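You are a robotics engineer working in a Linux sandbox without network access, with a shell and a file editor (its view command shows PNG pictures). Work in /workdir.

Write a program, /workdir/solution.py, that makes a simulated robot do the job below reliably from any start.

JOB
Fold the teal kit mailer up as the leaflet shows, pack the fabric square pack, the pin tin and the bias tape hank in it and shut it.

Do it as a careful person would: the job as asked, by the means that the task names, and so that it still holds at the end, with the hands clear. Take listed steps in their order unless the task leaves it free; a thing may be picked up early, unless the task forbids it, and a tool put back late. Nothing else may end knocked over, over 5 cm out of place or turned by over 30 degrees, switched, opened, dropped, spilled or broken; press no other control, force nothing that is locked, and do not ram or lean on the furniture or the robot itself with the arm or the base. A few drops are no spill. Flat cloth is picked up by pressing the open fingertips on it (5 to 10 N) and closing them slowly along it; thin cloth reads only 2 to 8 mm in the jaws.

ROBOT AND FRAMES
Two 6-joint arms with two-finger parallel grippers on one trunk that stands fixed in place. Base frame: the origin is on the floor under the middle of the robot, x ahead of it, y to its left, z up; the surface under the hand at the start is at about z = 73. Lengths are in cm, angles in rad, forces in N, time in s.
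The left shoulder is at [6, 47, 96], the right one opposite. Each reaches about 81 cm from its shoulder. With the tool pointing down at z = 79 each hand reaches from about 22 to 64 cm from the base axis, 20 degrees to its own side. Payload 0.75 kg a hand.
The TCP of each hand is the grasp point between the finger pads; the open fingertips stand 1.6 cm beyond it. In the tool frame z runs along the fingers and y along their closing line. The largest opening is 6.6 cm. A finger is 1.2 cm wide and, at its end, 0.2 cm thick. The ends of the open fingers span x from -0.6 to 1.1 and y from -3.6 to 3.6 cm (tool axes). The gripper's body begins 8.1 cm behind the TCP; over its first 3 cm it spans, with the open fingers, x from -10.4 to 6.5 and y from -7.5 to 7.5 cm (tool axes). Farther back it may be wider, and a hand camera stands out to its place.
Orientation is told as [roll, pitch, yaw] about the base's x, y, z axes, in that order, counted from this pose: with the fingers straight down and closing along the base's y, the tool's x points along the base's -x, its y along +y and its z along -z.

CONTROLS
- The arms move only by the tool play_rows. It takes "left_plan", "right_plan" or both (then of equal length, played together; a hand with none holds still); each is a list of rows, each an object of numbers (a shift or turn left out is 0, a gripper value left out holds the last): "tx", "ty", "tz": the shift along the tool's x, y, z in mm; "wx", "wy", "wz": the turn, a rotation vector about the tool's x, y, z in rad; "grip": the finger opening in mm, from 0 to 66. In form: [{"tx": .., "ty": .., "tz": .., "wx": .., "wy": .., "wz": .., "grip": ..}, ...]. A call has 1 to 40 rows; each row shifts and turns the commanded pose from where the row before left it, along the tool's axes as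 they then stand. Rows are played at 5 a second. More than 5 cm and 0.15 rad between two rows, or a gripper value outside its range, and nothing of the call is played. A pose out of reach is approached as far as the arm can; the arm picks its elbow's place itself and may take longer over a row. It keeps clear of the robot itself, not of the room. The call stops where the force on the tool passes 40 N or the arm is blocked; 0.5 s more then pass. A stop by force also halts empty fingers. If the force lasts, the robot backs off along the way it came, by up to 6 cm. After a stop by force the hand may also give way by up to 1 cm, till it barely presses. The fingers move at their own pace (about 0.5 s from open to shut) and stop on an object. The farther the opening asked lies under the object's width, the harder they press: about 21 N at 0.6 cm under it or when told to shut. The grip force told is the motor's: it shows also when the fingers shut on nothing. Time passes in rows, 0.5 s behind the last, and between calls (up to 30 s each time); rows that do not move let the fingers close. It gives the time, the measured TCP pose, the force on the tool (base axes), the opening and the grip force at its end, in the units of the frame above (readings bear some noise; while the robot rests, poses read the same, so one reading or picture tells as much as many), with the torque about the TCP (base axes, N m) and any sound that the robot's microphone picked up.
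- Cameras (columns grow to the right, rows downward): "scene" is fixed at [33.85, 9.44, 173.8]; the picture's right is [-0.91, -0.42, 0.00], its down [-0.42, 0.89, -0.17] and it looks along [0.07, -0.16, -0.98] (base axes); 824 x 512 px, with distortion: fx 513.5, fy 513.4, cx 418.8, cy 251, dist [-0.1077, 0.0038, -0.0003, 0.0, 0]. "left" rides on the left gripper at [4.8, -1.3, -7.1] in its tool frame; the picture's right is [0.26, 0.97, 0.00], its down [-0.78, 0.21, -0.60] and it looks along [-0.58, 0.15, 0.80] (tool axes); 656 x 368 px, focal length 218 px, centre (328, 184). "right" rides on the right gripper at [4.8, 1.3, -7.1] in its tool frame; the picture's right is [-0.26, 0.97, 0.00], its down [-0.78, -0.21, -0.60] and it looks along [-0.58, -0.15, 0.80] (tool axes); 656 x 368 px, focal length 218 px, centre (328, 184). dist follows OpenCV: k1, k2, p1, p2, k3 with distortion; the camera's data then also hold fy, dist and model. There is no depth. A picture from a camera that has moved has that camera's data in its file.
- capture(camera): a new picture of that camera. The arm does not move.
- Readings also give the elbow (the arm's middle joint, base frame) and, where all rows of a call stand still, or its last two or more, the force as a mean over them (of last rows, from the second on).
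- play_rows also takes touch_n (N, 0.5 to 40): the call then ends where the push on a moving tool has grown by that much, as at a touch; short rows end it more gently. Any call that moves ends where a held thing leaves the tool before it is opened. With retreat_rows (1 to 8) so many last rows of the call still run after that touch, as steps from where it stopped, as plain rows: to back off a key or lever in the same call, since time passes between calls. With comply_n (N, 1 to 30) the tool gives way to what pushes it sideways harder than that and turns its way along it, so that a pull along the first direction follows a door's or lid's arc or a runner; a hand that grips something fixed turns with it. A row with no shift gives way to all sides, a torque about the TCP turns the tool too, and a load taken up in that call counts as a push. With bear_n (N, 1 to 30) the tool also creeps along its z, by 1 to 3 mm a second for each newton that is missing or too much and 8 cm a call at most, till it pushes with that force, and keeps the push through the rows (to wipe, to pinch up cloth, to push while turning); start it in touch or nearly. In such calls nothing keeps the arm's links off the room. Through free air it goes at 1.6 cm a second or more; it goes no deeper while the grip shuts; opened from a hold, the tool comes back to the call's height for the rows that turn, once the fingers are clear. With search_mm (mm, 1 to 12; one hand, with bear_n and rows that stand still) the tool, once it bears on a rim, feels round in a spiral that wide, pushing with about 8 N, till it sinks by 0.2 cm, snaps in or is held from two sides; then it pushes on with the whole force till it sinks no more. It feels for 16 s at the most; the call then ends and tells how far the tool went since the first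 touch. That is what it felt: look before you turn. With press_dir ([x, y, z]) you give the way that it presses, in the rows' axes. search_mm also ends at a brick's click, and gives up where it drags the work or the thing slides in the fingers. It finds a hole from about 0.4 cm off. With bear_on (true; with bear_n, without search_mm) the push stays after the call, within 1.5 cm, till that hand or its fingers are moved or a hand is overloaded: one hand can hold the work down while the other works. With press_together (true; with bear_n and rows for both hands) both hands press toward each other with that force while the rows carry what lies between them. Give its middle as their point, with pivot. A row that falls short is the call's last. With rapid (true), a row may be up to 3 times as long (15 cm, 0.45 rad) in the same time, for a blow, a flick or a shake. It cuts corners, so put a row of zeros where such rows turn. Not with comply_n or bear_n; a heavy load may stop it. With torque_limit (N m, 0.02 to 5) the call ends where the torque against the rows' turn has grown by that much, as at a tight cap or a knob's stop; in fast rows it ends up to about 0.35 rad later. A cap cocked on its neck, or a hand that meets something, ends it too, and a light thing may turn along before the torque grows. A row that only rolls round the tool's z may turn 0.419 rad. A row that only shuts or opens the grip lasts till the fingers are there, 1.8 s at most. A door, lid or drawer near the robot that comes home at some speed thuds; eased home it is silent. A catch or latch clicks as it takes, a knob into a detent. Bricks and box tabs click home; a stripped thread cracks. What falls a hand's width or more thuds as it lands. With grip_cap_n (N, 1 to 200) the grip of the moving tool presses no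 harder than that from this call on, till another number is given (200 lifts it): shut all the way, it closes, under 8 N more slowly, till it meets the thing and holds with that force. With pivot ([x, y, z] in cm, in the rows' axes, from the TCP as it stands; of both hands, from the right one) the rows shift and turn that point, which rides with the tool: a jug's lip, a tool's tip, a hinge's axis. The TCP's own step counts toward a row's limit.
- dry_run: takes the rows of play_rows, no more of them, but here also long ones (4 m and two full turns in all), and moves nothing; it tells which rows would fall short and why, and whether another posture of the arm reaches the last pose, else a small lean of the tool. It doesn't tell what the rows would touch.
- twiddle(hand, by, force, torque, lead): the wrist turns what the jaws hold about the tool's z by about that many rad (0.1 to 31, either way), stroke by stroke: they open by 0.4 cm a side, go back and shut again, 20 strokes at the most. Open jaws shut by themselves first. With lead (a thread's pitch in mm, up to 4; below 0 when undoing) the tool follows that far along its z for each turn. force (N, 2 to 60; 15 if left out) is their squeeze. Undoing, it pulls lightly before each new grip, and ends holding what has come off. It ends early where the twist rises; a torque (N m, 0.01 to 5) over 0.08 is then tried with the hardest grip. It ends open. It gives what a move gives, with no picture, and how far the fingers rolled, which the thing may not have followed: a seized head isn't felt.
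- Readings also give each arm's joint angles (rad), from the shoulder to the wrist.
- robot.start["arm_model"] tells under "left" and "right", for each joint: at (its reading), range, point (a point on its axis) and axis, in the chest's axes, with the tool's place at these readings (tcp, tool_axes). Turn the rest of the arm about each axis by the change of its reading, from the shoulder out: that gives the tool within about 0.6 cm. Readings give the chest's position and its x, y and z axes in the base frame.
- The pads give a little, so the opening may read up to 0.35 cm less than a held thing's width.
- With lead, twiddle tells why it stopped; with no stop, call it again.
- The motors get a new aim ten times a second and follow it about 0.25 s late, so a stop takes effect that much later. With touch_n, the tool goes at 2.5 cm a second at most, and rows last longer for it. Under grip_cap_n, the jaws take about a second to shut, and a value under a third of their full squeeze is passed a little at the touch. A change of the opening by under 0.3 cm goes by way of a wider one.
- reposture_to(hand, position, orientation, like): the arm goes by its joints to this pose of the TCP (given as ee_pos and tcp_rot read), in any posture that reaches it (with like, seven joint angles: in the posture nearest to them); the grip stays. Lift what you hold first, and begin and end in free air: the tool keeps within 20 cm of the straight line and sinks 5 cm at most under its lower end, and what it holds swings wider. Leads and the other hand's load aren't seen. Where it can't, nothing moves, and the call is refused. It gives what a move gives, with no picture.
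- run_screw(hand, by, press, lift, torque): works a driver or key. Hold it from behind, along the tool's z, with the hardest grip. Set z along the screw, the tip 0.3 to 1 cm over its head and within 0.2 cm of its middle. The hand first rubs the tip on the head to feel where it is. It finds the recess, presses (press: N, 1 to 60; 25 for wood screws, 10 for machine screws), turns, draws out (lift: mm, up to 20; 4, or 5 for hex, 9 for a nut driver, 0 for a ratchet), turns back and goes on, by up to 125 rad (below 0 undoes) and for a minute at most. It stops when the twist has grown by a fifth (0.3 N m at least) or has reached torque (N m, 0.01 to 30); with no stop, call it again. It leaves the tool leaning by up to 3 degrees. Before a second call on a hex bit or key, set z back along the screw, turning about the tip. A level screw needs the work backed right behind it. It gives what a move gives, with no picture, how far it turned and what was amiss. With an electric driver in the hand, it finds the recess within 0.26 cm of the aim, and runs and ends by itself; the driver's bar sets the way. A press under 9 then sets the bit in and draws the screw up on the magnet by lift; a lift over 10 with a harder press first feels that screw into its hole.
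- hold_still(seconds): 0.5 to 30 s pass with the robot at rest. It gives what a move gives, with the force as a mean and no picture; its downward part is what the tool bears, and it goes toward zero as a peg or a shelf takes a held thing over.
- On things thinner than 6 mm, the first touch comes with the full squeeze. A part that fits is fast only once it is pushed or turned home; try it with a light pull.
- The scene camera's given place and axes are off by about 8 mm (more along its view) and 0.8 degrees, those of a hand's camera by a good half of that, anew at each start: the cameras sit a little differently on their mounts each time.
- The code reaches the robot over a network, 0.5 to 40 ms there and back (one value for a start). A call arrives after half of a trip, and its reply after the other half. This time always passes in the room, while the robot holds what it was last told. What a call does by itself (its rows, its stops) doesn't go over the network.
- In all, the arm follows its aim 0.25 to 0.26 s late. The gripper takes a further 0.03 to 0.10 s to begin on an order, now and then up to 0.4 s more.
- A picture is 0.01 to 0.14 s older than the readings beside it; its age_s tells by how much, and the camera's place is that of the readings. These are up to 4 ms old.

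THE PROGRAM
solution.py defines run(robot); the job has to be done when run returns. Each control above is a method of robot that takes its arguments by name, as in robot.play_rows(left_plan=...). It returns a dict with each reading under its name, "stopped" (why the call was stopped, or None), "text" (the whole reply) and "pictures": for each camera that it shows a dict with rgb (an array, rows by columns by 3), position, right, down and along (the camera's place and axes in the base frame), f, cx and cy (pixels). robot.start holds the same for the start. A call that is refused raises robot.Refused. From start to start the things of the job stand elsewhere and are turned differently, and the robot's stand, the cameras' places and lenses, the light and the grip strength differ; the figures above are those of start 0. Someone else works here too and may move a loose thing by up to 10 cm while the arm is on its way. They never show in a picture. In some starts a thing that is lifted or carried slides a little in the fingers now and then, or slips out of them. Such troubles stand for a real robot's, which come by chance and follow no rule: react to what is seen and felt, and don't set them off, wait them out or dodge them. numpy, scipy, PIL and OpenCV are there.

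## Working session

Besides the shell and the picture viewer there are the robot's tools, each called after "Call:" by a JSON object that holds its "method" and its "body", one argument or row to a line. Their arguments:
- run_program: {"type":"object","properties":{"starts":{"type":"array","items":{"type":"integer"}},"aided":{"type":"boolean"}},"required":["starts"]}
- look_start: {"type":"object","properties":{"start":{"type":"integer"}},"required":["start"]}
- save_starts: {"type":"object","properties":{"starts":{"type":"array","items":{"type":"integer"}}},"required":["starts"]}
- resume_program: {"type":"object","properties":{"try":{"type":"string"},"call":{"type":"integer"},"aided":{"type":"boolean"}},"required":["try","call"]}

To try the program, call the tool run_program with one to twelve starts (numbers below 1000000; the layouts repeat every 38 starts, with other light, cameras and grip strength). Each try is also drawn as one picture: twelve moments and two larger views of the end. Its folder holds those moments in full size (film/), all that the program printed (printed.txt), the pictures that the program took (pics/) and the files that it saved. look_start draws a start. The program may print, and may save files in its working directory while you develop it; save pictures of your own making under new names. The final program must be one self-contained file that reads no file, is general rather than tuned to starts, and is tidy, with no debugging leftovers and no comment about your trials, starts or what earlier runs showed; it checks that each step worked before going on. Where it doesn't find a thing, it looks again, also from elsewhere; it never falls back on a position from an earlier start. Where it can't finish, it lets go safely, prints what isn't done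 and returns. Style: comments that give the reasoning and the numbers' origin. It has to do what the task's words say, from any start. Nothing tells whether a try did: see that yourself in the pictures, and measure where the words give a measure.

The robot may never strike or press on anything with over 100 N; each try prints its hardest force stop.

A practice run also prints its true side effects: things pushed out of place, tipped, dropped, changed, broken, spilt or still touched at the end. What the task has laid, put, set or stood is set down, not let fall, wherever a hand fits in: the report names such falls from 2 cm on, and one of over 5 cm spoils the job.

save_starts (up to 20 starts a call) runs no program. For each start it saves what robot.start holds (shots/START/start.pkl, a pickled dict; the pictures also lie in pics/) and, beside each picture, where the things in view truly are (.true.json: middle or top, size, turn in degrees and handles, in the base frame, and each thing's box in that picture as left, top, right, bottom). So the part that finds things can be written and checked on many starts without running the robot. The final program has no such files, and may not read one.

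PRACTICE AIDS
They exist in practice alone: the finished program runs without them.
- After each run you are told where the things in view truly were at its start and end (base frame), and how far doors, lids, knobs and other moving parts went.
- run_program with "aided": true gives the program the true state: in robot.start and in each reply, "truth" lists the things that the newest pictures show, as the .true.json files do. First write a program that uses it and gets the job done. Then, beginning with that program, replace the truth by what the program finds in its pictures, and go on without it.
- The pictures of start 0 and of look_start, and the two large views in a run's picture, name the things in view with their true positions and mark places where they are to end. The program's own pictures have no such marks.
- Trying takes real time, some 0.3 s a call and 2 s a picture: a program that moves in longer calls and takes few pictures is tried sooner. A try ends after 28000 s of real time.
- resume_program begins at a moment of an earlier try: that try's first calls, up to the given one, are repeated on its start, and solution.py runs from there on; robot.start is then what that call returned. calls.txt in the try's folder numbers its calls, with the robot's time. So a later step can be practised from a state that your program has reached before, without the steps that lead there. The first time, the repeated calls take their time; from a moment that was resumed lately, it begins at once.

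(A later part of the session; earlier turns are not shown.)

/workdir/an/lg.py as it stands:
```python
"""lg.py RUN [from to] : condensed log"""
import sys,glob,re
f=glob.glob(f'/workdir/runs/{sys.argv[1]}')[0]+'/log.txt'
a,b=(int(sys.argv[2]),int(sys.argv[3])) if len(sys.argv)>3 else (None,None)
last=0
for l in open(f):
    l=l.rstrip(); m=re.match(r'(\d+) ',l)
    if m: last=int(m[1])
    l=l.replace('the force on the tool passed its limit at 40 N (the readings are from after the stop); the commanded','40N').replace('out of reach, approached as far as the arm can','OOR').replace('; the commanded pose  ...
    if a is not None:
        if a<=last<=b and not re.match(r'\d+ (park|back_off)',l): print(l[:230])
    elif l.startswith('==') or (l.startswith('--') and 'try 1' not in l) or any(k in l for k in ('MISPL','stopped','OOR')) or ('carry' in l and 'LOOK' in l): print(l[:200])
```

View /workdir/tmp/a.png

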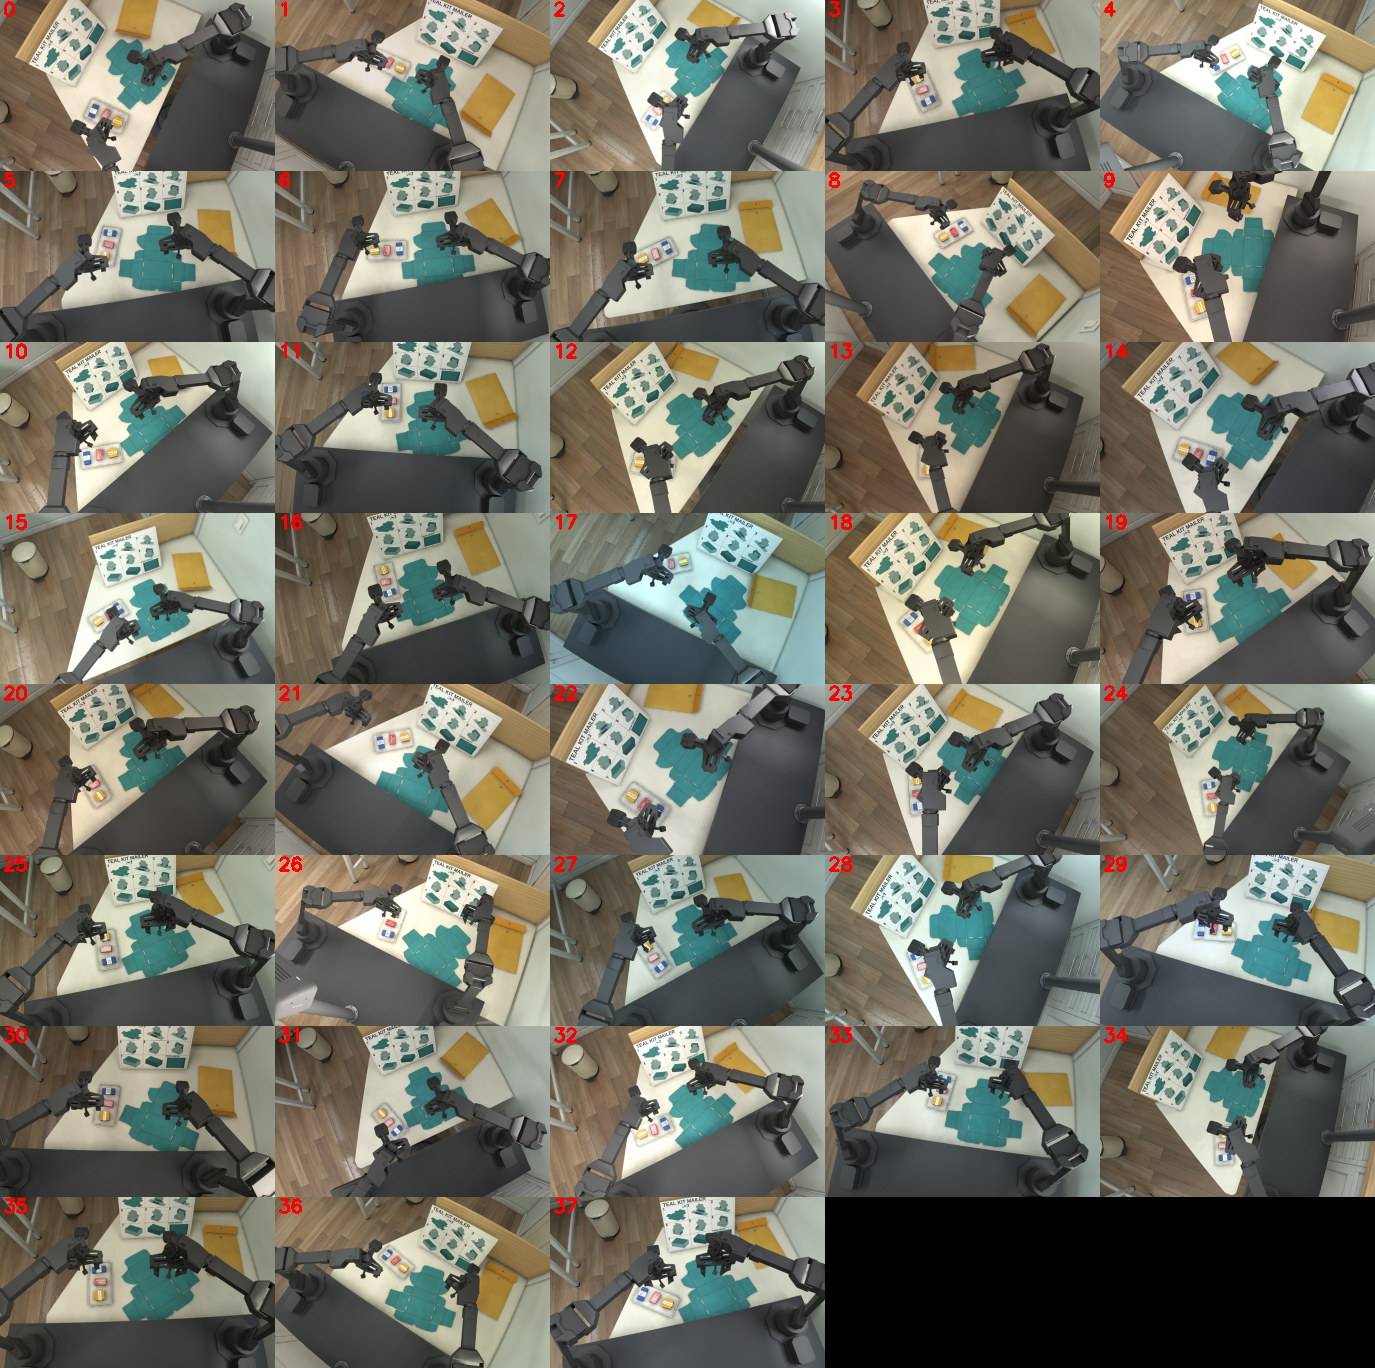

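```bash
cd /workdir; python an/lg.py 080_start30 0 200 | cut -c1-200; echo; python an/lg.py 080_start16 135 215 | cut -c1-200
```

```text
== find the mailer call 0 t 0.0
-- try 1 call 0
3 find_mailer:1713 LOOK s(0.85,0.01) ok 32.3,-27.1,-21.5 err 0.3,0.3,0.5
4 calibrate:1727 l -2.7,12.1,10.8 e -0.2,0.2,-0.2 F -16,13,0 g6.61
5 calibrate:1728 LOOK l(0.92,0.00) ok 33.1,-27.0,-22.1 err 1.1,0.4,-0.1
6 calibrate:1727 l -6.2,17.6,6.9 e 0.3,-0.1,-0.1 F -17,14,0 g6.61
7 calibrate:1728 LOOK l(0.97,0.00) ok 32.9,-26.8,-21.8 err 0.9,0.6,0.2
8 calibrate:1727 l -1.8,14.0,6.7 e 0.2,-0.0,0.7 F 14,-10,-4 g6.61
9 calibrate:1728 LOOK l(0.94,0.00) ok 32.9,-26.8,-21.8 err 0.9,0.6,0.2
10 calibrate:1727 l -11.1,21.0,5.6 e -0.1,-0.1,-0.4 F -12,8,1 g6.61
11 calibrate:1728 LOOK l(0.97,0.00) ok 32.8,-26.8,-21.7 err 0.8,0.6,0.3
13 calibrate:1727 r 5.9,-10.7,10.9 e -0.1,0.2,-0.1 F 1,1,5 g6.61
14 calibrate:1728 LOOK r(0.93,0.00) ok 32.7,-26.8,-21.8 err 0.7,0.6,0.2
15 calibrate:1727 r 9.2,-7.4,7.1 e 0.2,0.0,0.1 F -7,-5,2 g6.61
16 calibrate:1728 LOOK r(0.97,0.06) ok 32.3,-26.9,-22.1 err 0.3,0.5,-0.1
17 calibrate:1727 r 8.9,-11.6,5.9 e -0.0,0.0,-0.1 F 3,2,1 g6.61
18 calibrate:1728 LOOK r(0.89,0.00) ok 32.1,-27.0,-22.2 err 0.1,0.4,-0.2
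19 calibrate:1727 r 8.2,-12.1,6.0 e -0.0,-0.3,-0.0 F -6,-4,2 g6.61
20 calibrate:1728 LOOK r(0.98,0.00) ok 32.1,-27.1,-22.2 err 0.1,0.3,-0.2
== lift the left inner panel call 22 t 52.7
-- try 1 call 22
23 hold:1039 r 0.4,-2.8,3.0 e 0.4,0.2,-0.3 F 1,0,4 g6.21
24 press_on:1000 LOOK r(0.98,0.00) ok 31.9,-27.0,-22.5 err -0.1,0.4,-0.5
25 press_on:1001 r 0.0,-2.9,1.3 e 0.0,0.1,0.0 F 2,1,4 g6.21
26 press_on:1002 r -0.1,-3.0,0.5 e -0.1,0.0,0.2 F -0,-2,24 g6.11
27 carry:1068 r 0.6,-2.9,0.5 e 0.0,0.0,0.0 F 2,4,3 g6.19 stopped in row 4 (right hand): 40N pose is
29 let_go:1049 l -30.5,62.8,29.0 e -0.1,0.0,0.2 F -0,-0,-5 g6.61
31 let_go:1049 r 0.7,-2.7,6.8 e 0.1,0.1,0.3 F -2,-1,-6 g6.21
34 find_mailer:1713 LOOK s(0.85,0.01) ok 32.2,-27.1,-22.3 err 0.1,0.3,-0.3
-- try 2 call 35
36 hold:1039 r 0.1,-2.9,3.4 e 0.1,0.1,0.1 F 2,1,3 g6.20
37 press_on:1000 LOOK r(0.98,0.01) ok 32.0,-27.0,-22.5 err -0.1,0.4,-0.5
38 press_on:1001 r -0.0,-2.8,1.4 e -0.0,0.2,0.1 F 3,1,4 g6.20
39 press_on:1002 r -0.0,-2.9,0.5 e -0.0,0.1,0.2 F -3,-6,24 g6.18 |32.2,-27.4,-22.0,0.0,0.0|
40 carry:1068 r 3.8,-2.6,0.5 e -1.0,0.4,0.2 F -15,-5,26 g6.18 |34.4,-28.1,-17.0,0.0,0.0|
42 carry:1071 LOOK s(0.82,0.01) r(0.03,139.65) ok 34.3,-27.8,-16.7 err -0.1,0.3,-0.7
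43 carry:1068 r 1.4,-2.9,0.5 e 0.0,0.0,0.0 F 3,2,2 g6.19 stopped in row 3 (right hand): 40N pose is  |34.7,-28.2,-15.0,0.0,0.0|
45 let_go:1049 l -26.3,66.1,29.2 e -0.0,0.0,0.2 F 0,0,-5 g6.61
47 let_go:1049 r 1.9,-2.6,6.8 e 0.3,0.3,0.3 F -1,0,-6 g6.19
50 find_mailer:1713 LOOK s(0.84,0.01) ok 34.7,-27.9,-15.5 err -0.0,0.3,-0.5
-- try 3 call 51
52 hold:1039 r 0.1,-3.0,3.4 e 0.1,-0.0,0.1 F 2,1,3 g6.21
53 press_on:1000 LOOK r(0.97,0.00) ok 34.6,-27.8,-15.7 err -0.1,0.4,-0.7
54 press_on:1001 r -0.1,-3.1,1.4 e -0.1,-0.1,0.1 F 3,0,3 g6.21
55 press_on:1002 r -0.1,-3.2,0.5 e -0.1,-0.2,0.2 F -2,-3,26 g6.12
56 carry:1068 r 1.7,-2.7,0.5 e 0.0,-0.1,0.2 F -10,-8,26 g6.17
58 carry:1071 LOOK s(0.60,0.21) r(0.04,138.01) ok 34.7,-27.9,13.3 err -0.1,0.3,28.3
59 carry:1068 r 0.1,-3.2,0.5 e -0.3,-0.2,0.2 F -14,-2,24 g6.17 |34.9,-28.2,-15.0,0.0,0.0|
61 carry:1071 LOOK s(0.58,0.22) r(0.04,137.99) ok 34.7,-27.9,16.2 err -0.2,0.3,31.2
62 arrange:1086 r -0.1,-3.2,0.4 e -0.3,-0.2,0.1 F -12,-1,25 g6.17
63 let_go:1049 r 0.3,-3.1,6.4 e 0.1,-0.1,0.1 F -2,1,-6 g6.22
64 lift:1146 r -0.2,16.3,2.5 e 0.1,0.1,0.1 F 2,1,4 g6.59
65 lift:1147 LOOK r(0.86,0.41) ok 34.7,-27.9,16.2 err -0.3,0.3,30.2
66 lift:1148 r -0.0,16.3,1.3 e 0.1,0.1,0.1 F -7,-5,4 g6.59
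67 lift:1149 LOOK r(0.86,0.47) ok 34.7,-27.9,16.2 err -0.3,0.3,30.2
68 lift:1150 r 0.1,16.3,0.8 e 0.2,0.1,-0.1 F -7,-7,2 g6.59
69 lift:1151 r 0.3,16.4,0.6 e 0.3,0.2,0.3 F 1,2,27 g6.55
70 lift:1153 r 0.2,16.3,0.6 e 0.2,0.2,0.2 F 4,4,26 g6.47
71 lift:1153 r 0.2,16.2,0.6 e 0.2,0.1,0.2 F 2,3,27 g5.89 |34.9,-27.9,-14.0,0.1,0.0|
72 lift:1160 r -0.4,15.5,-0.6 e -0.4,-0.9,-1.0 F -4,-6,6 g0.00 |34.4,-26.9,-15.0,0.1,0.0|
73 lift:1163 r -0.8,14.2,4.5 e -0.1,-0.1,-0.3 F 6,5,-6 g6.57 |35.0,-28.1,-14.0,0.1,0.0|
75 lift:1164 LOOK s(0.56,0.26) r(0.91,0.35) ok 34.7,-27.9,16.2 err -0.3,0.2,30.2 LI:16/-0 [LI=16]
-- try 4 call 75
76 lift:1146 r -0.2,16.2,2.4 e 0.1,-0.0,0.1 F -5,-7,3 g6.57
77 lift:1147 LOOK r(0.86,0.41) ok 34.7,-27.9,16.2 err -0.3,0.2,30.2
78 lift:1148 r -0.1,16.0,1.0 e 0.0,-0.1,-0.2 F -7,-6,4 g6.57
79 lift:1149 LOOK r(0.86,0.47) ok 34.7,-27.9,16.2 err -0.3,0.2,30.2
80 lift:1150 r 0.0,16.1,1.0 e 0.1,-0.1,0.1 F -7,-6,4 g6.57
81 lift:1151 r -0.1,16.0,0.7 e -0.0,-0.1,0.3 F -3,-3,26 g6.54
82 lift:1153 r -0.1,16.4,0.6 e -0.1,0.3,0.3 F -1,-1,23 g5.79 |34.8,-27.6,-14.0,0.1,0.0|
83 lift:1160 r -0.6,15.7,-0.6 e -0.5,-0.9,-1.0 F -3,-5,4 g0.00 |34.4,-26.6,-15.0,0.1,0.0|
84 lift:1163 r -0.7,14.5,4.8 e 0.0,0.2,0.0 F 6,5,-5 g6.59 |35.0,-27.7,-15.0,0.1,0.0|
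86 lift:1164 LOOK s(0.57,0.26) r(0.91,0.33) ok 34.7,-27.9,16.2 err -0.3,-0.2,31.2 LI:16/-0 [LI=16]
-- try 5 call 86
87 lift:1146 r -0.5,16.2,2.3 e -0.2,-0.0,-0.0 F -5,-6,3 g6.59
88 lift:1147 LOOK r(0.86,0.38) ok 34.7,-27.9,16.2 err -0.3,-0.2,31.2
89 lift:1148 r -0.1,16.0,1.2 e -0.0,-0.1,-0.0 F -7,-6,3 g6.59
90 lift:1149 LOOK r(0.86,0.42) ok 34.7,-27.9,16.2 err -0.3,-0.2,31.2
91 lift:1150 r 0.0,16.1,0.9 e 0.1,-0.0,-0.0 F -7,-5,3 g6.59
92 lift:1151 r -0.0,16.2,0.6 e 0.0,0.0,0.2 F 2,2,25 g6.57
93 lift:1153 r -0.0,16.3,0.6 e 0.0,0.2,0.2 F -1,-0,22 g6.22 |34.9,-27.4,-14.0,0.1,0.0|
94 lift:1160 r -0.7,15.5,-0.7 e -0.6,-0.8,-1.1 F -2,-3,1 g0.00 |34.4,-26.4,-15.0,0.1,0.0|
95 lift:1163 r -0.8,14.3,4.9 e -0.1,0.1,0.1 F 7,4,-5 g6.58 |35.1,-27.5,-15.0,0.1,0.0|
97 lift:1164 LOOK s(0.57,0.26) r(0.91,0.32) ok 34.7,-27.9,16.2 err -0.4,-0.4,31.2 LI:16/-0 [LI=16]
99 let_go:1049 l 13.2,69.7,28.8 e -0.1,0.0,-0.1 F -0,0,-6 g6.61
101 let_go:1049 r -1.8,14.6,11.5 e -0.1,0.1,-0.1 F 6,5,-5 g6.58

135 lift:1147 LOOK r(0.85,0.00) ok 30.6,-16.4,10.4 err -0.1,0.0,0.4
136 lift:1148 r 18.4,-7.7,1.3 e 0.2,0.1,0.2 F -11,-3,3 g6.17
137 lift:1149 LOOK r(0.88,0.00) ok 30.6,-16.4,10.3 err -0.1,0.0,0.3
138 lift:1150 r 18.5,-7.7,0.9 e 0.2,0.1,0.1 F -9,-2,4 g6.17
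139 lift:1151 r 18.4,-7.8,0.2 e 0.1,-0.0,-0.1 F 10,3,19 g6.20
140 lift:1153 r 18.4,-7.6,0.2 e 0.0,0.2,-0.2 F -1,1,19 g5.39
141 lift:1160 r 18.3,-8.2,0.2 e 0.0,0.0,-0.1 F 10,4,8 g4.76 RW=34
142 lift:1163 r 18.1,-6.7,5.2 e 0.2,0.2,0.1 F -1,-1,-4 g6.53 |30.5,-16.4,10.0,0.1,0.0| RW=28
144 lift:1164 LOOK s(0.83,0.01) r(0.85,0.00) ok 30.4,-16.4,10.8 err -0.1,0.0,0.8 [RW=27]
== lift the back wall call 144 t 269.2
-- try 1 call 144
145 hold:1039 r -0.2,-3.0,3.4 e -0.2,0.0,0.1 F 1,3,3 g6.13
146 press_on:1000 LOOK r(0.00,119.96) MISPLACED 30.4,-16.4,10.8 err -0.1,0.0,0.8
148 let_go:1049 l 8.6,58.9,28.7 e 0.0,-0.1,-0.0 F 2,1,-5 g6.61
150 let_go:1049 r -0.1,-3.0,9.5 e 0.1,0.0,0.2 F 1,1,-5 g6.13
153 find_mailer:1713 LOOK s(0.83,0.01) ok 30.5,-16.3,10.5 err 0.0,0.1,0.5
-- try 2 call 154
155 hold:1039 r -0.0,-3.0,3.4 e -0.0,0.0,0.1 F 1,0,3 g6.14
156 press_on:1000 LOOK r(0.00,125.00) ok 30.5,-16.3,10.5 err 0.0,0.1,0.5
157 press_on:1001 r 0.1,-2.9,1.4 e 0.1,0.1,0.1 F 1,1,2 g6.14
158 press_on:1002 r 0.1,-3.0,0.2 e 0.1,0.0,-0.1 F 4,1,19 g6.14
159 carry:1068 r -0.1,-3.1,0.3 e 0.4,-0.1,0.0 F 7,2,3 g6.15 |30.2,-16.5,9.0,0.0,0.0|
161 carry:1071 LOOK s(0.81,0.01) r(0.00,141.95) ok 30.2,-16.4,9.7 err 0.0,0.1,0.7
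162 carry:1068 r 0.1,-3.1,0.3 e 0.2,-0.2,0.0 F 5,1,5 g6.18 |29.8,-16.5,8.0,0.0,0.0|
164 carry:1071 LOOK s(0.81,0.01) r(0.00,141.73) ok 29.9,-16.4,8.7 err 0.1,0.1,0.7
165 carry:1068 r 0.3,-3.2,0.3 e -0.2,-0.1,-0.1 F -7,-5,17 g6.08
167 carry:1071 LOOK s(0.81,0.01) r(0.00,140.29) ok 29.8,-16.4,8.5 err 0.0,0.1,0.5
168 arrange:1086 r 0.4,-3.2,0.3 e -0.2,-0.1,-0.1 F -7,-5,17 g6.08
169 let_go:1049 r 0.5,-3.1,6.3 e -0.1,-0.1,-0.0 F -1,-0,-6 g6.17
171 hold:1039 l 0.1,17.0,3.2 e 0.1,0.1,0.0 F -2,7,5 g6.19
172 press_on:1000 LOOK l(0.97,0.00) ok 29.7,-16.5,8.6 err -0.1,-0.0,0.6
173 press_on:1001 l 0.0,15.9,1.5 e 0.0,0.1,0.1 F -1,7,6 g6.19
174 press_on:1002 l -0.1,15.3,0.5 e -0.1,0.0,-0.1 F 1,1,11 g6.15 left hand OOR: row 5 (row 5: the arm would meet the robot's body; short by 0.5 cm and 0.017 rad)
175 swing_lid:1181 r 18.2,-15.3,3.9 e -0.3,0.3,-0.1 F 2,-1,3 g6.54 H 1,1,12
176 swing_lid:1182 LOOK r(0.94,0.00) ok 29.7,-16.5,8.5 err -0.1,0.0,0.5
177 swing_lid:1185 r 18.7,-10.8,2.4 e 0.3,-0.1,-0.0 F -11,1,4 g0.97 H 1,-1,12 |29.8,-16.5,8.0,0.5,2.0| RW=35
178 swing_lid:1189 r 18.6,-10.3,2.7 e 0.2,0.2,0.1 F -9,2,4 g0.19 H 1,-1,12 RW=41
179 swing_lid:1194 r 8.0,-11.5,12.9 e 0.4,-0.1,0.1 F 5,-1,-6 g0.19 H 1,1,11 |28.9,-16.8,5.0,0.4,1.0| LI=29 RW=10 L=13
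181 swing_lid:1196 r 14.2,-11.3,9.7 e -0.0,-0.1,-0.1 F -10,0,3 g0.19 H 2,1,13 |29.1,-16.7,6.0,0.5,2.0| RW=22 LO=2 LFE=2 L=6 B=34
182 let_go:1049 r 13.6,-15.6,12.0 e 0.2,0.0,0.0 F 8,-0,-7 g3.99 H 2,0,12 |29.1,-16.7,6.0,0.1,0.0| LO=-0 RW=26 L=1
184 swing_lid:1198 LOOK s(0.83,0.01) r(0.96,0.00) ok 29.0,-16.7,6.4 err -0.1,0.0,0.4 [B=32]
== lift the front panel call 184 t 345.7
-- try 1 call 184
185 let_go:1049 l -0.1,15.4,0.4 e -0.1,-3.0,-5.3 F 1,0,12 g6.16 left hand OOR: row 1 (row 1: the arm would meet the robot's body; short by 0.4 cm and 0.017 rad)
187 hold:1039 r 0.0,-3.2,3.2 e 0.0,-0.2,-0.1 F 1,0,3 g6.21
188 press_on:1000 LOOK r(0.00,145.37) MISPLACED 29.0,-16.7,6.4 err 0.4,-1.5,-0.6
190 let_go:1049 l 5.9,61.8,33.8 e -0.2,-0.0,-0.2 F -5,2,-4 g6.61
192 let_go:1049 r 0.2,-3.2,9.2 e 0.2,0.1,0.1 F 0,-3,-5 g6.21
195 find_mailer:1713 LOOK s(0.84,0.01) ok 28.5,-15.1,7.2 err -0.1,0.1,0.2
-- try 2 call 196
197 hold:1039 r -0.2,-3.0,3.3 e -0.2,-0.0,-0.0 F 2,2,3 g6.20
198 press_on:1000 LOOK r(0.00,148.76) MISPLACED 28.5,-15.1,7.2 err -0.1,0.1,0.2
200 let_go:1049 l 6.6,57.5,28.7 e 0.0,0.0,-0.1 F -0,-2,-5 g6.61
202 let_go:1049 r -0.2,-3.2,9.0 e 0.1,-0.1,-0.2 F 0,-1,-6 g6.20
205 find_mailer:1713 LOOK s(0.84,0.01) ok 28.5,-15.1,7.2 err -0.1,0.1,0.2
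-- try 3 call 206
207 hold:1039 r -0.2,-2.8,3.3 e -0.2,0.2,-0.0 F 1,1,3 g6.17
208 press_on:1000 LOOK r(0.00,145.20) ok 28.5,-15.1,7.2 err -0.1,0.1,0.2
209 press_on:1001 r -0.2,-3.0,1.2 e -0.2,-0.0,-0.1 F 1,1,3 g6.17
210 press_on:1002 r -0.1,-3.0,0.3 e -0.1,-0.0,0.0 F 1,0,17 g6.13
211 carry:1068 r 8.2,-3.5,0.3 e -0.7,0.6,0.0 F -12,-4,16 g6.19 |36.8,-14.6,9.0,0.0,0.0| B=28 RI=33
213 carry:1071 LOOK s(0.81,0.01) r(0.00,154.50) ok 36.6,-14.4,9.1 err -0.2,0.2,0.1
214 carry:1068 r 0.5,-3.5,0.3 e -0.8,1.2,-0.0 F -8,2,18 g6.16 |37.4,-14.8,8.0,0.0,0.0|
```

```bash
cd /workdir; python an/lg.py 080_start16 216 260 | cut -c1-170; echo; python an/lg.py 080_start1 | cut -c1-150 | grep -v "press_on\|^== \(lift\|fold\|stand\)"; grep -n -A3 "^352\|^ *352" runs/080_start0/calls.txt | cut -c1-400
```

```text
216 carry:1071 LOOK s(0.81,0.01) r(0.00,152.32) ok 37.3,-14.6,8.1 err -0.2,0.2,0.1
217 arrange:1086 r 0.0,-3.3,0.3 e -0.7,1.1,-0.0 F -12,-0,16 g6.17 |37.6,-14.8,7.0,0.0,0.0|
218 let_go:1049 r 1.1,-4.5,6.5 e 0.3,-0.2,0.2 F -0,-0,-5 g6.20 |38.1,-15.3,7.0,0.1,0.0|
219 lift:1146 r -5.2,-4.2,2.4 e 0.4,-0.2,0.1 F 0,1,3 g6.60
220 lift:1147 LOOK r(0.99,0.01) ok 38.0,-14.9,7.5 err -0.1,0.4,0.5
221 lift:1148 r -5.4,-3.9,1.1 e 0.2,0.1,-0.0 F -5,-4,4 g6.60
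222 lift:1149 LOOK r(0.99,0.01) ok 38.0,-14.9,7.4 err -0.1,0.4,0.4
223 lift:1150 r -5.3,-4.0,0.8 e 0.2,0.1,-0.0 F -3,-1,2 g6.60
224 lift:1151 r -5.2,-4.0,0.7 e 0.3,0.1,0.4 F 6,4,25 g6.51
225 lift:1153 r -6.9,-3.9,0.4 e 0.0,0.0,0.0 F -2,-0,6 g3.05 stopped in row 1 (right hand): the force on the tool passed its limit at 46 N (the readings are from after the
227 let_go:1049 l -2.5,58.9,29.2 e 0.1,-0.0,0.4 F 0,-1,-4 g6.61
229 let_go:1049 r -9.9,-3.5,7.1 e 0.3,0.3,0.8 F -0,-1,-6 g3.99
232 find_mailer:1713 LOOK s(0.84,0.01) ok 38.4,-14.9,8.0 err -0.1,0.3,0.0
-- try 4 call 233
234 lift:1146 r -5.5,-4.1,2.1 e 0.1,-0.1,-0.2 F -0,1,3 g6.61
235 lift:1147 LOOK r(0.99,0.01) ok 38.3,-14.8,7.6 err -0.2,0.4,-0.4
236 lift:1148 r -5.3,-4.0,1.2 e 0.2,0.1,0.1 F -5,-5,3 g6.61
237 lift:1149 LOOK r(0.99,0.01) ok 38.3,-14.8,7.6 err -0.2,0.4,-0.4
238 lift:1150 r -5.3,-3.8,0.8 e 0.3,0.2,-0.1 F -3,-2,4 g6.61
239 lift:1151 r -5.3,-3.8,0.6 e 0.2,0.2,0.3 F 4,4,25 g6.49
240 lift:1153 r -6.8,-3.7,0.4 e -1.3,0.3,0.1 F -7,0,37 g3.41
241 lift:1163 r -7.4,-4.2,5.4 e -0.1,-0.2,0.2 F -2,-2,-5 g6.62 |37.1,-15.7,8.0,0.1,0.0|
243 lift:1164 LOOK s(0.82,0.01) r(0.98,0.01) ok 37.1,-15.3,7.9 err -0.0,0.4,-0.1
-- try 5 call 243
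244 lift:1146 r -5.7,-4.2,2.1 e -0.1,-0.2,-0.2 F 1,2,3 g6.62
245 lift:1147 LOOK r(0.99,0.01) ok 37.0,-15.3,7.9 err -0.1,0.4,-0.1
246 lift:1148 r -5.7,-4.2,0.8 e -0.1,-0.2,-0.3 F -4,-5,4 g6.62
247 lift:1149 LOOK r(0.99,0.01) ok 37.0,-15.3,7.9 err -0.1,0.4,-0.1
248 lift:1150 r -5.3,-3.9,0.8 e 0.2,0.1,-0.1 F -3,-4,3 g6.62
249 lift:1151 r -5.2,-4.0,0.7 e 0.3,0.1,0.4 F 7,2,29 g6.52
250 lift:1153 r -6.5,-3.9,0.5 e 0.0,0.0,0.0 F -1,0,4 g3.96 stopped in row 1 (right hand): the force on the tool passed its limit at 45 N (the readings are from after the 
252 let_go:1049 l -0.7,58.8,29.2 e 0.2,-0.0,0.5 F 2,1,-4 g6.61
254 let_go:1049 r -9.7,-3.6,6.7 e 0.2,0.2,0.3 F -1,-2,-6 g4.02

== find the mailer call 0 t 0.0
-- try 2 call 33
40 carry:1071 LOOK s(0.74,0.10) r(0.00,139.65) MISPLACED 30.3,-13.4,3.3 err -0.1,1.0,7.3
-- try 3 call 48
55 carry:1071 LOOK s(0.70,0.14) r(0.00,139.88) MISPLACED 30.7,-13.9,10.3 err 0.1,0.3,14.3
-- try 4 call 63
-- try 2 call 85
-- try 2 call 107
-- try 2 call 146
153 carry:1071 LOOK s(0.82,0.01) r(0.00,153.22) ok 36.2,-13.2,-2.4 err 0.3,0.3,0.6
156 carry:1071 LOOK s(0.82,0.01) r(0.00,152.75) ok 37.2,-13.3,-3.3 err 0.3,0.4,-0.3
-- try 3 call 169
210 carry:1071 LOOK s(0.74,0.01) r(0.98,0.01) ok 38.0,-14.1,6.0 err 0.4,0.5,0.0 LFE:-14/-10
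== raise the right flap call 244 t 594.7
== crease the right flap call 251 t 617.6
== lock the right wall call 270 t 660.5
== raise the left flap call 289 t 683.8
296 bend:1119 l -0.8,17.9,5.8 e -0.4,7.6,-5.0 F 1,-3,-8 g0.19 H 3,2,13 left hand OOR: row 14 (row 14: the arm can't take that pose from this posture; 
-- try 2 call 300
303 carry:1071 LOOK s(0.66,0.01) r(0.98,0.00) ok 37.4,-14.5,2.6 err 0.4,0.4,-0.4
== crease the left flap call 311 t 748.2
314 carry:1071 LOOK s(0.64,0.01) r(0.98,0.00) ok 37.5,-11.7,2.7 err 0.4,0.2,0.7 LT:-2/1
== lock the left wall call 334 t 800.9
348 close:1363 l -1.2,8.9,2.3 e 0.0,0.0,0.0 F -1,4,2 g0.93 stopped in row 1 (left hand): 40N pose is n |37.4,-11.9,0.0,0.1,0.0| LI=104 LT=76
== pack the fabric square pack call 356 t 835.9
363 carry:1071 LOOK s(0.51,0.01) r(0.98,0.00) ok 33.9,-9.0,-34.7 err 0.5,0.2,-1.7 LFE:84/90
== pack the pin tin call 380 t 892.1
== pack the bias tape hank call 396 t 930.9
408 pack:1542 LOOK l(0.96,0.26) MISPLACED 34.1,-8.8,-32.3 err 0.4,0.3,1.7 RO:86/90 RT:76/80
-- try 2 call 419
== shut the lid call 434 t 1022.4
442 carry:1071 LOOK s(0.45,0.06) r(0.97,0.07) ok 34.6,-9.4,-20.4 err 0.6,0.4,-1.4 LT:75/80 RT:75/80
455 carry:1071 LOOK s(0.37,0.06) l(0.97,0.01) r(0.97,0.02) ok 36.5,-9.7,-16.9 err 1.5,0.2,0.1 LBE:83/90 LT:75/80 RBE:83/90 RT:75/80 RW:91/96
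459 carry:1071 LOOK s(0.37,0.05) l(0.97,0.01) r(0.96,0.01) ok 36.0,-9.3,-17.3 err 1.5,0.2,0.7 LT:75/80 RBE:83/90 RT:75/80 RW:91/96
465 lower_lid:1638 r -3.3,-9.6,9.4 e 1.5,10.4,-2.9 F 4,8,-14 g1.30 right hand OOR: row 5 (row 5: the arm would meet the robot's body; short by 0.5 cm 
467 bend_tuck:1648 r -5.1,-10.6,11.5 e -0.1,-0.2,-5.2 F -3,7,-4 g3.03 right hand OOR: row 1 (row 1: the arm would meet the robot's body; short by 3.0 
469 bend_tuck:1654 r -4.5,-10.6,11.9 e 0.1,-2.2,-5.2 F -2,7,-4 g3.03 right hand OOR: row 1 (row 1: joint 6 at its end (1 is at the shoulder); short by
470 bend_tuck:1655 r -4.4,-10.9,12.1 e 0.2,-4.5,-5.0 F -1,7,-6 g3.03 right hand OOR: row 1 (row 1: joint 6 at its end (1 is at the shoulder); short by
-- try 2 call 478
488 lower_lid:1638 r -4.1,-9.0,9.7 e 1.0,11.0,-2.2 F 1,6,-7 g1.18 right hand OOR: row 5 (row 5: the arm would meet the robot's body; short by 1.0 cm a
490 bend_tuck:1648 r -4.3,-8.4,9.9 e 1.4,2.0,-6.5 F -0,6,-7 g2.99 right hand OOR: row 1 (row 1: the arm would meet the robot's body; short by 3.6 cm a
492 bend_tuck:1654 r -4.0,-8.7,9.9 e 1.6,-0.3,-6.5 F -0,7,-6 g2.99 right hand OOR: row 1 (row 1: the arm would meet the robot's body; short by 4.8 cm 
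493 bend_tuck:1655 r -4.0,-8.7,9.9 e 1.6,-2.3,-6.5 F -2,6,-6 g2.99 right hand OOR: row 1 (row 1: the arm would meet the robot's body; short by 4.7 cm 
495 let_go:1049 r -4.3,-8.4,10.6 e 5.2,1.4,-1.5 F -0,6,-7 g3.98 right hand OOR: row 5 (row 5: the arm would meet the robot's body; short by 1.1 cm and
499 park:892 r -4.3,-8.5,10.7 e -6.2,26.0,-12.3 F 0,4,-5 g3.98 right hand OOR: row 1 (row 1: the arm would meet the robot's body; short by 5.1 cm and 
-- try 3 call 501
504 lower_lid:1623 r -4.5,-10.0,10.6 e 0.5,0.9,-4.8 F 1,0,-0 g6.57 right hand OOR: row 1 (row 1: the arm would meet the robot's body; short by 4.9 cm 
-- try 4 call 514
524 lower_lid:1638 r -4.9,-10.7,10.6 e -0.2,9.3,-1.6 F 0,14,-6 g1.32 right hand OOR: row 8 (row 8: the arm would meet the robot's body; short by 0.4 c
541 bend_tuck:1670 LOOK r(0.08,0.56) MISPLACED 35.2,-11.7,-11.1 err -11.5,3.4,-1.1 L:37/30 T:-48/14 LW:90/86 RW:91/86 [L=37] [T=-48]
-- try 5 call 549
551 pinch_wall:1008 LOOK r(0.96,1.43) MISPLACED 47.3,-14.5,-9.5 err -4.7,-4.9,2.5 L:30/41 RW:91/88
352:352 769.2 s play_rows
353-353 777.7 s hold_still
354-354 778.5 s play_rows
355-355 778.6 s capture
```

```bash
cd /workdir; ls -la exp | tail -16; ls dev; ls runs | tr '\n' ' '; echo; for f in exp/e2[7-9]*.py exp/e3[0-4]*.py; do echo "## $f"; grep -n "^def \|^    #\|^#" $f | head -12; done
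```

```text
-rw-r--r--  1 agent agent  736 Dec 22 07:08 e28.py
-rw-r--r--  1 agent agent 1898 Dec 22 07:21 e29.py
-rw-r--r--  1 agent agent 1016 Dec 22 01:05 e3.py
-rw-r--r--  1 agent agent 2311 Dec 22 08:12 e30.py
-rw-r--r--  1 agent agent 5383 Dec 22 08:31 e31.py
-rw-r--r--  1 agent agent 4464 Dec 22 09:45 e32.py
-rw-r--r--  1 agent agent 5382 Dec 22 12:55 e33.py
-rw-r--r--  1 agent agent 5851 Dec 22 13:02 e34.py
-rw-r--r--  1 agent agent  503 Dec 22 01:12 e4.py
-rw-r--r--  1 agent agent 1163 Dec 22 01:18 e5.py
-rw-r--r--  1 agent agent 1123 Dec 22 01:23 e6.py
-rw-r--r--  1 agent agent 1607 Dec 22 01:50 e7.py
-rw-r--r--  1 agent agent 1679 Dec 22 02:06 e8.py
-rw-r--r--  1 agent agent 1478 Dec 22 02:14 e9.py
-rw-r--r--  1 agent agent 9657 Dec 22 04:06 old_fold.py
-rw-r--r--  1 agent agent 2247 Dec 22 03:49 roll.py
e1.py
lib0.py
003_start0 004_start0 005_start0 006_start0 007_start16 008_start16 009_start16 010_start16 011_start16 012_start16 013_start16 014_start16 015_start16 016_start16 017_start16 018_start16 019_start16 020_start12 020_start16 020_start18 021_start16 022_start16 023_start16 023_start18 024_start16 025_start16 026_start16 027_start15 028_start15 029_start15 030_start15 031_start15 032_start12 033_start12 034_start12 035_start12 036_start12 037_start12 038_start12 039_start12 040_start12 041_start12 042_start12 043_start12 044_start12 045_start12 046_start12 047_start12 048_start12 049_start12 050_start12 051_start12 052_start12 053_start12 054_start12 055_start12 056_start12 057_start12 058_start12 059_start12 060_start12 061_start12 062_start12 063_start12 064_start12 065_start12 066_start12 067_start12 068_start12 069_start12 070_start12 071_start12 072_start12 073_start12 074_start12 075_start12 076_start12 077_start12 078_start12 079_start12 080_start0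 080_start1 080_start12 080_start16 080_start30 080_start33 
## exp/e27.py
1:def steps(rig, side, ways, n):
3:def experiment(rig):
## exp/e28.py
1:def experiment(rig):
## exp/e29.py
1:def steps(rig, side, ways, n):
3:def lid_way(rig, side, back, lid=0, press=10): return on_wing(rig, side, back, 0, 22, out=-1, lid=lid).but(push=-press * Z)
4:def do_roll(rig, side):
19:def experiment(rig):
## exp/e30.py
1:def both(rig, make, rows, n=1, **k):
3:def over_wing(rig, side, wing, lid, grip=SHUT, back=0.):
8:    # tool z toward the lid's hinge, x (camera) outward along the wing
11:def tuck_ways(rig, side):
14:def at_wing(rig, side, out, h, grip):
18:def experiment(rig):
## exp/e31.py
1:def steps(rig, side, ways, n):
3:def both(rig, make, rows, n=1, **k):
5:def over_wing(rig, side, wing, lid, grip=SHUT, back=0., shift=0., lean=None):
12:def on_roll(rig, side):
15:def on_tuck(rig, lid, tuck, d, gap=0., grip=4.4):
25:def beside_tuck(rig, lid, tuck, grip=SHUT, back=0.):
29:def experiment(rig):
## exp/e32.py
1:def steps(rig, side, ways, n):
3:def both(rig, make, rows, n=1, **k):
5:def over_wing(rig, side, wing, lid, grip=SHUT, back=0., shift=0., lean=None):
12:def on_roll(rig, side):
15:def beside_tuck(rig, lid, tuck, grip=SHUT, out=0., back=None):
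19:def experiment(rig):
## exp/e33.py
1:def steps(rig, side, ways, n):
3:def both(rig, make, rows, n=1, **k):
5:def over_wing(rig, side, wing, lid, grip=SHUT, back=0., shift=0., lean=None):
12:def on_roll(rig, side):
15:def beside_tuck(rig, lid, tuck, grip=SHUT, out=0.):
19:def on_panel(rig, name, u, folds, gap=0., press=0.):
22:def aside(way, v, z=0): return way.but(point=way.point + vec(0, v, z))
23:def experiment(rig):
## exp/e34.py
1:def steps(rig, side, ways, n):
3:def both(rig, make, rows, n=1, **k):
5:def over_wing(rig, side, wing, lid, grip=SHUT, back=0., shift=0., lean=None):
12:def on_roll(rig, side):
15:def beside_tuck(rig, lid, tuck, grip=SHUT, out=0.):
19:def on_panel(rig, name, u, folds, gap=0., press=0.):
22:def aside(way, v, z=0): return way.but(point=way.point + vec(0, v, z))
23:def experiment(rig):
53:def astride(rig, lid, tuck, depth, room, grip=5.4):
```

```bash
cd /workdir; python an/lg.py 080_start33 395 480 | grep -v "tuck_in:1684" | cut -c1-170
```

```text
395 pick:1498 l 16.3,23.2,1.9 e 0.6,-0.1,1.2 F -35,10,7 g5.70
396 pick:1499 l 16.4,23.2,1.9 e 0.7,-0.1,1.2 F -26,6,8 g3.66 BTH<57.8,10.3,74.2,-94.0,0.0>
397 pack:1535 l 16.1,23.3,7.3 e 0.4,-0.1,0.7 F 22,-5,-3 g3.66 BTH<57.5,10.4,79.5,-94.0,0.0>
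399 pack:1540 l -0.5,-4.9,9.6 e -0.4,0.2,-0.5 F -13,14,0 g3.66 BTH<33.3,-12.1,81.6,-19.0,13.0>
400 pack:1542 LOOK l(0.96,0.20) ok 35.4,-7.0,-17.9 err 0.0,0.2,0.1
402 pack:1544 l 0.2,-5.4,3.4 e -0.2,-0.1,0.0 F 2,-3,3 g3.66 BTH<33.8,-12.5,75.4,-21.0,14.0>
403 pack:1545 l 0.6,-5.7,2.4 e 0.2,-0.5,1.3 F 4,-7,14 g3.66 BTH<34.0,-13.0,74.5,-20.0,14.0>
404 pack:1555 l -0.3,-3.7,10.0 e -0.2,0.1,-0.2 F 11,-14,-3 g4.67 |35.2,-7.5,-16.0,0.0,0.0| FSP<36.1,-7.4,74.1,-20.0,0.0> BTH<34.0,-13.0,74.1,-20.0,0.0>
== shut the lid call 405 t 944.4
-- try 1 call 405
406 lower_lid:1623 l 7.8,13.9,18.9 e 0.1,0.2,-0.2 F 4,-1,4 g3.99
407 lower_lid:1624 LOOK l(0.63,0.08) ok 35.2,-6.9,-14.6 err -0.0,0.6,1.4 LFE:86/90
408 lower_lid:1623 r 6.9,-13.9,19.0 e -0.0,-0.1,-0.1 F 1,1,3 g3.99
409 lower_lid:1624 LOOK r(0.58,0.04) ok 34.9,-7.0,-15.8 err -0.3,0.5,0.2 LBE:86/90 RBE:83/90 RT:76/80
410 lower_lid:1626 l 6.1,11.6,13.6 e -0.1,-0.0,0.1 F -11,6,-0 g0.17 PT<37.4,-2.5,74.1,-15.0,0.0>
410 lower_lid:1626 r 5.8,-11.6,13.5 e 0.1,-0.0,-0.0 F -8,-7,1 g0.20
411 lower_lid:1630 l 2.6,8.2,13.8 e 0.1,0.1,0.2 F -10,10,1 g0.33 RW=96 LW=94
411 lower_lid:1630 r 2.8,-8.1,13.6 e 0.2,-0.0,0.0 F -3,-9,1 g0.38
412 lower_lid:1637 l 1.4,8.0,13.2 e -0.1,-0.1,0.2 F 11,-11,-1 g0.33 L=9
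412 lower_lid:1637 r 1.8,-8.3,13.0 e 0.3,-0.1,0.0 F 1,3,4 g0.38
413 lower_lid:1637 l 0.4,7.8,12.6 e -0.1,-0.3,0.4 F 9,-10,-0 g0.34 L=17
413 lower_lid:1637 r 0.8,-8.2,12.3 e 0.3,-0.1,0.0 F -0,2,5 g0.38
414 lower_lid:1637 l -0.4,7.8,11.6 e -0.1,-0.3,0.3 F 2,-1,5 g0.34 |35.5,-7.7,-15.0,0.0,0.0| L=24 LI=99
414 lower_lid:1637 r 0.1,-8.2,11.4 e 0.4,-0.1,0.0 F 2,3,6 g0.38
415 lower_lid:1637 l -1.1,7.9,10.6 e -0.1,-0.2,0.3 F 1,-2,6 g0.38 L=34
415 lower_lid:1637 r -0.5,-8.2,10.3 e 0.5,-0.1,0.0 F 1,3,4 g0.34
416 lower_lid:1637 l -1.7,7.9,9.4 e -0.2,-0.3,0.2 F 1,-4,5 g0.36 |35.7,-7.6,-15.0,0.0,0.0| LW=92 L=42
416 lower_lid:1637 r -1.1,-8.3,9.3 e 0.4,-0.0,0.0 F 2,-6,4 g0.30
417 lower_lid:1638 r -3.7,-9.0,10.5 e 0.7,11.0,-2.1 F -1,6,-7 g1.19 right hand OOR: row 5 (row 5: the arm would meet the robot's body; short by 0.5 cm and 0.0 rad) |35.3,
417 lower_lid:1638 l -1.7,7.7,9.6 e -0.2,-0.6,0.4 F -4,8,5 g0.19
419 bend_tuck:1648 r -4.5,-10.2,17.9 e -0.2,0.2,0.8 F -2,-4,-7 g3.03 |36.3,-7.3,-14.0,0.1,0.0| FSP<35.7,-7.6,74.2,-27.0,0.0> PT<37.9,-2.4,74.1,-17.0,0.0> BTH<33.3,-12.8,7
420 bend_tuck:1652 LOOK r(0.88,0.03) ok 35.3,-7.1,-10.8 err -1.0,0.2,3.2 L:46/42 RT:76/81 RW:94/88 [L=46]
421 bend_tuck:1654 r -4.6,-8.4,17.0 e -0.0,-0.0,0.1 F -4,-3,6 g3.03
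422 bend_tuck:1655 r -4.3,-6.4,17.2 e 0.2,0.0,0.2 F -4,-6,8 g0.18 T=2
423 bend_tuck:1658 l -4.5,19.4,12.7 e 0.0,-0.0,0.1 F -2,1,-6 g1.18 |36.2,-7.1,-14.0,0.1,0.0| LW=88
424 bend_tuck:1660 l -1.1,11.1,9.3 e -0.1,0.0,0.2 F -9,5,4 g5.56
425 press_on:1000 LOOK l(0.95,0.00) ok 35.8,-6.9,-13.1 err -0.4,0.2,-0.1 LW:91/88 RFE:84/90 RT:76/81 RW:93/88
426 press_on:1001 l -1.0,9.8,7.9 e -0.0,0.3,0.1 F -9,5,2 g5.56
427 press_on:1002 l -0.9,8.9,7.0 e 0.1,0.2,-0.1 F -5,5,25 g5.56 B=91
428 bend_tuck:1662 r -6.9,-6.6,14.3 e 0.2,-0.2,0.4 F 2,-1,6 g0.19 H -3,5,25 LW=91 L=57
430 bend_tuck:1665 r -6.4,-6.5,13.2 e -0.4,-0.1,-0.2 F -4,-2,-2 g0.20 H -5,5,25 T=49 L=49
431 bend_tuck:1666 r -4.9,-6.6,10.9 e -0.2,-0.2,-0.3 F 4,0,-3 g0.20 H -3,5,24 T=92
433 bend_tuck:1668 r -6.3,-17.4,13.3 e -0.0,0.0,0.1 F 3,2,3 g4.47 H -2,4,25 LW=88 L=46 T=53
434 bend_tuck:1670 LOOK r(0.76,0.00) ok 36.2,-6.6,-13.6 err 0.0,0.6,0.4 RFE:84/90 RT:76/81 RW:93/88 [L=45] [T=54]
435 tuck_in:1680 r -7.8,-1.7,16.1 e 0.1,-0.3,-0.1 F -1,-10,-0 g5.40 H -3,3,24
436 tuck_in:1681 LOOK r(0.74,0.00) ok 36.0,-6.9,-13.4 err -0.2,0.3,0.6 RT:76/81 RW:93/88
447 tuck_in:1691 r -0.0,-0.9,8.7 e 0.1,0.1,0.4 F -2,-9,0 g6.21 H 0,2,17
448 tuck_in:1691 r -0.0,-0.9,8.6 e 0.2,0.1,0.5 F -4,-11,1 g6.21 H -0,2,16
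449 tuck_in:1691 r 0.1,-0.7,8.6 e 0.4,0.3,1.0 F -5,-11,8 g6.22 H 0,2,17
450 tuck_in:1691 r -0.0,-0.8,8.1 e 0.4,0.2,1.1 F -5,-12,9 g6.19 H -0,3,16 LW=89 L=76 T=100
451 tuck_in:1691 r -0.2,-0.7,7.3 e 0.2,0.3,0.9 F 1,1,14 g6.16 H 1,1,16 L=83 T=95
452 tuck_in:1691 r -0.2,-0.7,7.3 e 0.2,0.2,0.9 F 1,2,20 g6.16 H 1,1,16
454 tuck_in:1693 r -6.9,-11.6,16.7 e 0.1,0.4,0.7 F 4,7,-0 g6.23 H 1,1,15
457 tuck_in:1694 LOOK s(0.52,0.00) r(0.68,0.00) l(0.97,0.00) ok 36.1,-6.9,-13.3 err -0.1,0.3,0.7 LT:77/81 RFE:82/90 RT:76/81 RW:93/89 [L=83] [T=93]
-- try 2 call 457
458 tuck_in:1689 r -0.4,-1.3,10.1 e -0.1,-0.3,0.1 F 0,-1,4 g6.23 H -0,1,15
459 tuck_in:1691 r -0.4,-1.4,7.7 e -0.2,-0.4,-0.5 F -1,-3,4 g6.23 H 0,1,17
460 tuck_in:1691 r -0.2,-1.1,7.7 e 0.1,-0.1,-0.3 F -4,-10,1 g6.23 H 0,2,16
461 tuck_in:1691 r -0.5,-1.0,7.4 e -0.1,-0.1,-0.1 F -6,-12,4 g6.20 H 0,1,16
462 tuck_in:1691 r -0.5,-1.0,7.4 e -0.0,-0.0,0.4 F -7,-15,15 g6.15 H 1,1,16
463 tuck_in:1691 r -0.1,-1.0,7.3 e 0.4,0.0,1.0 F -3,-8,27 g6.15 H 0,0,17 LT=82 L=87 T=92 B=88
464 tuck_in:1691 r -0.2,-1.0,7.3 e 0.4,0.0,1.0 F -4,-8,30 g6.15 H 1,0,16
466 tuck_in:1693 r -6.8,-11.9,15.9 e 0.2,0.1,-0.1 F 3,8,-2 g6.22 H -0,0,16
469 tuck_in:1694 LOOK s(0.52,0.00) r(0.69,0.00) l(0.97,0.00) ok 36.2,-6.9,-13.3 err -0.0,0.3,0.7 B:90/87 LBE:85/90 LT:75/82 RT:76/81 RW:93/89 [L=86] [T=89]
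470 let_go:1049 l -1.2,13.0,11.9 e 0.3,-0.3,0.9 F 9,-5,-7 g5.56
```

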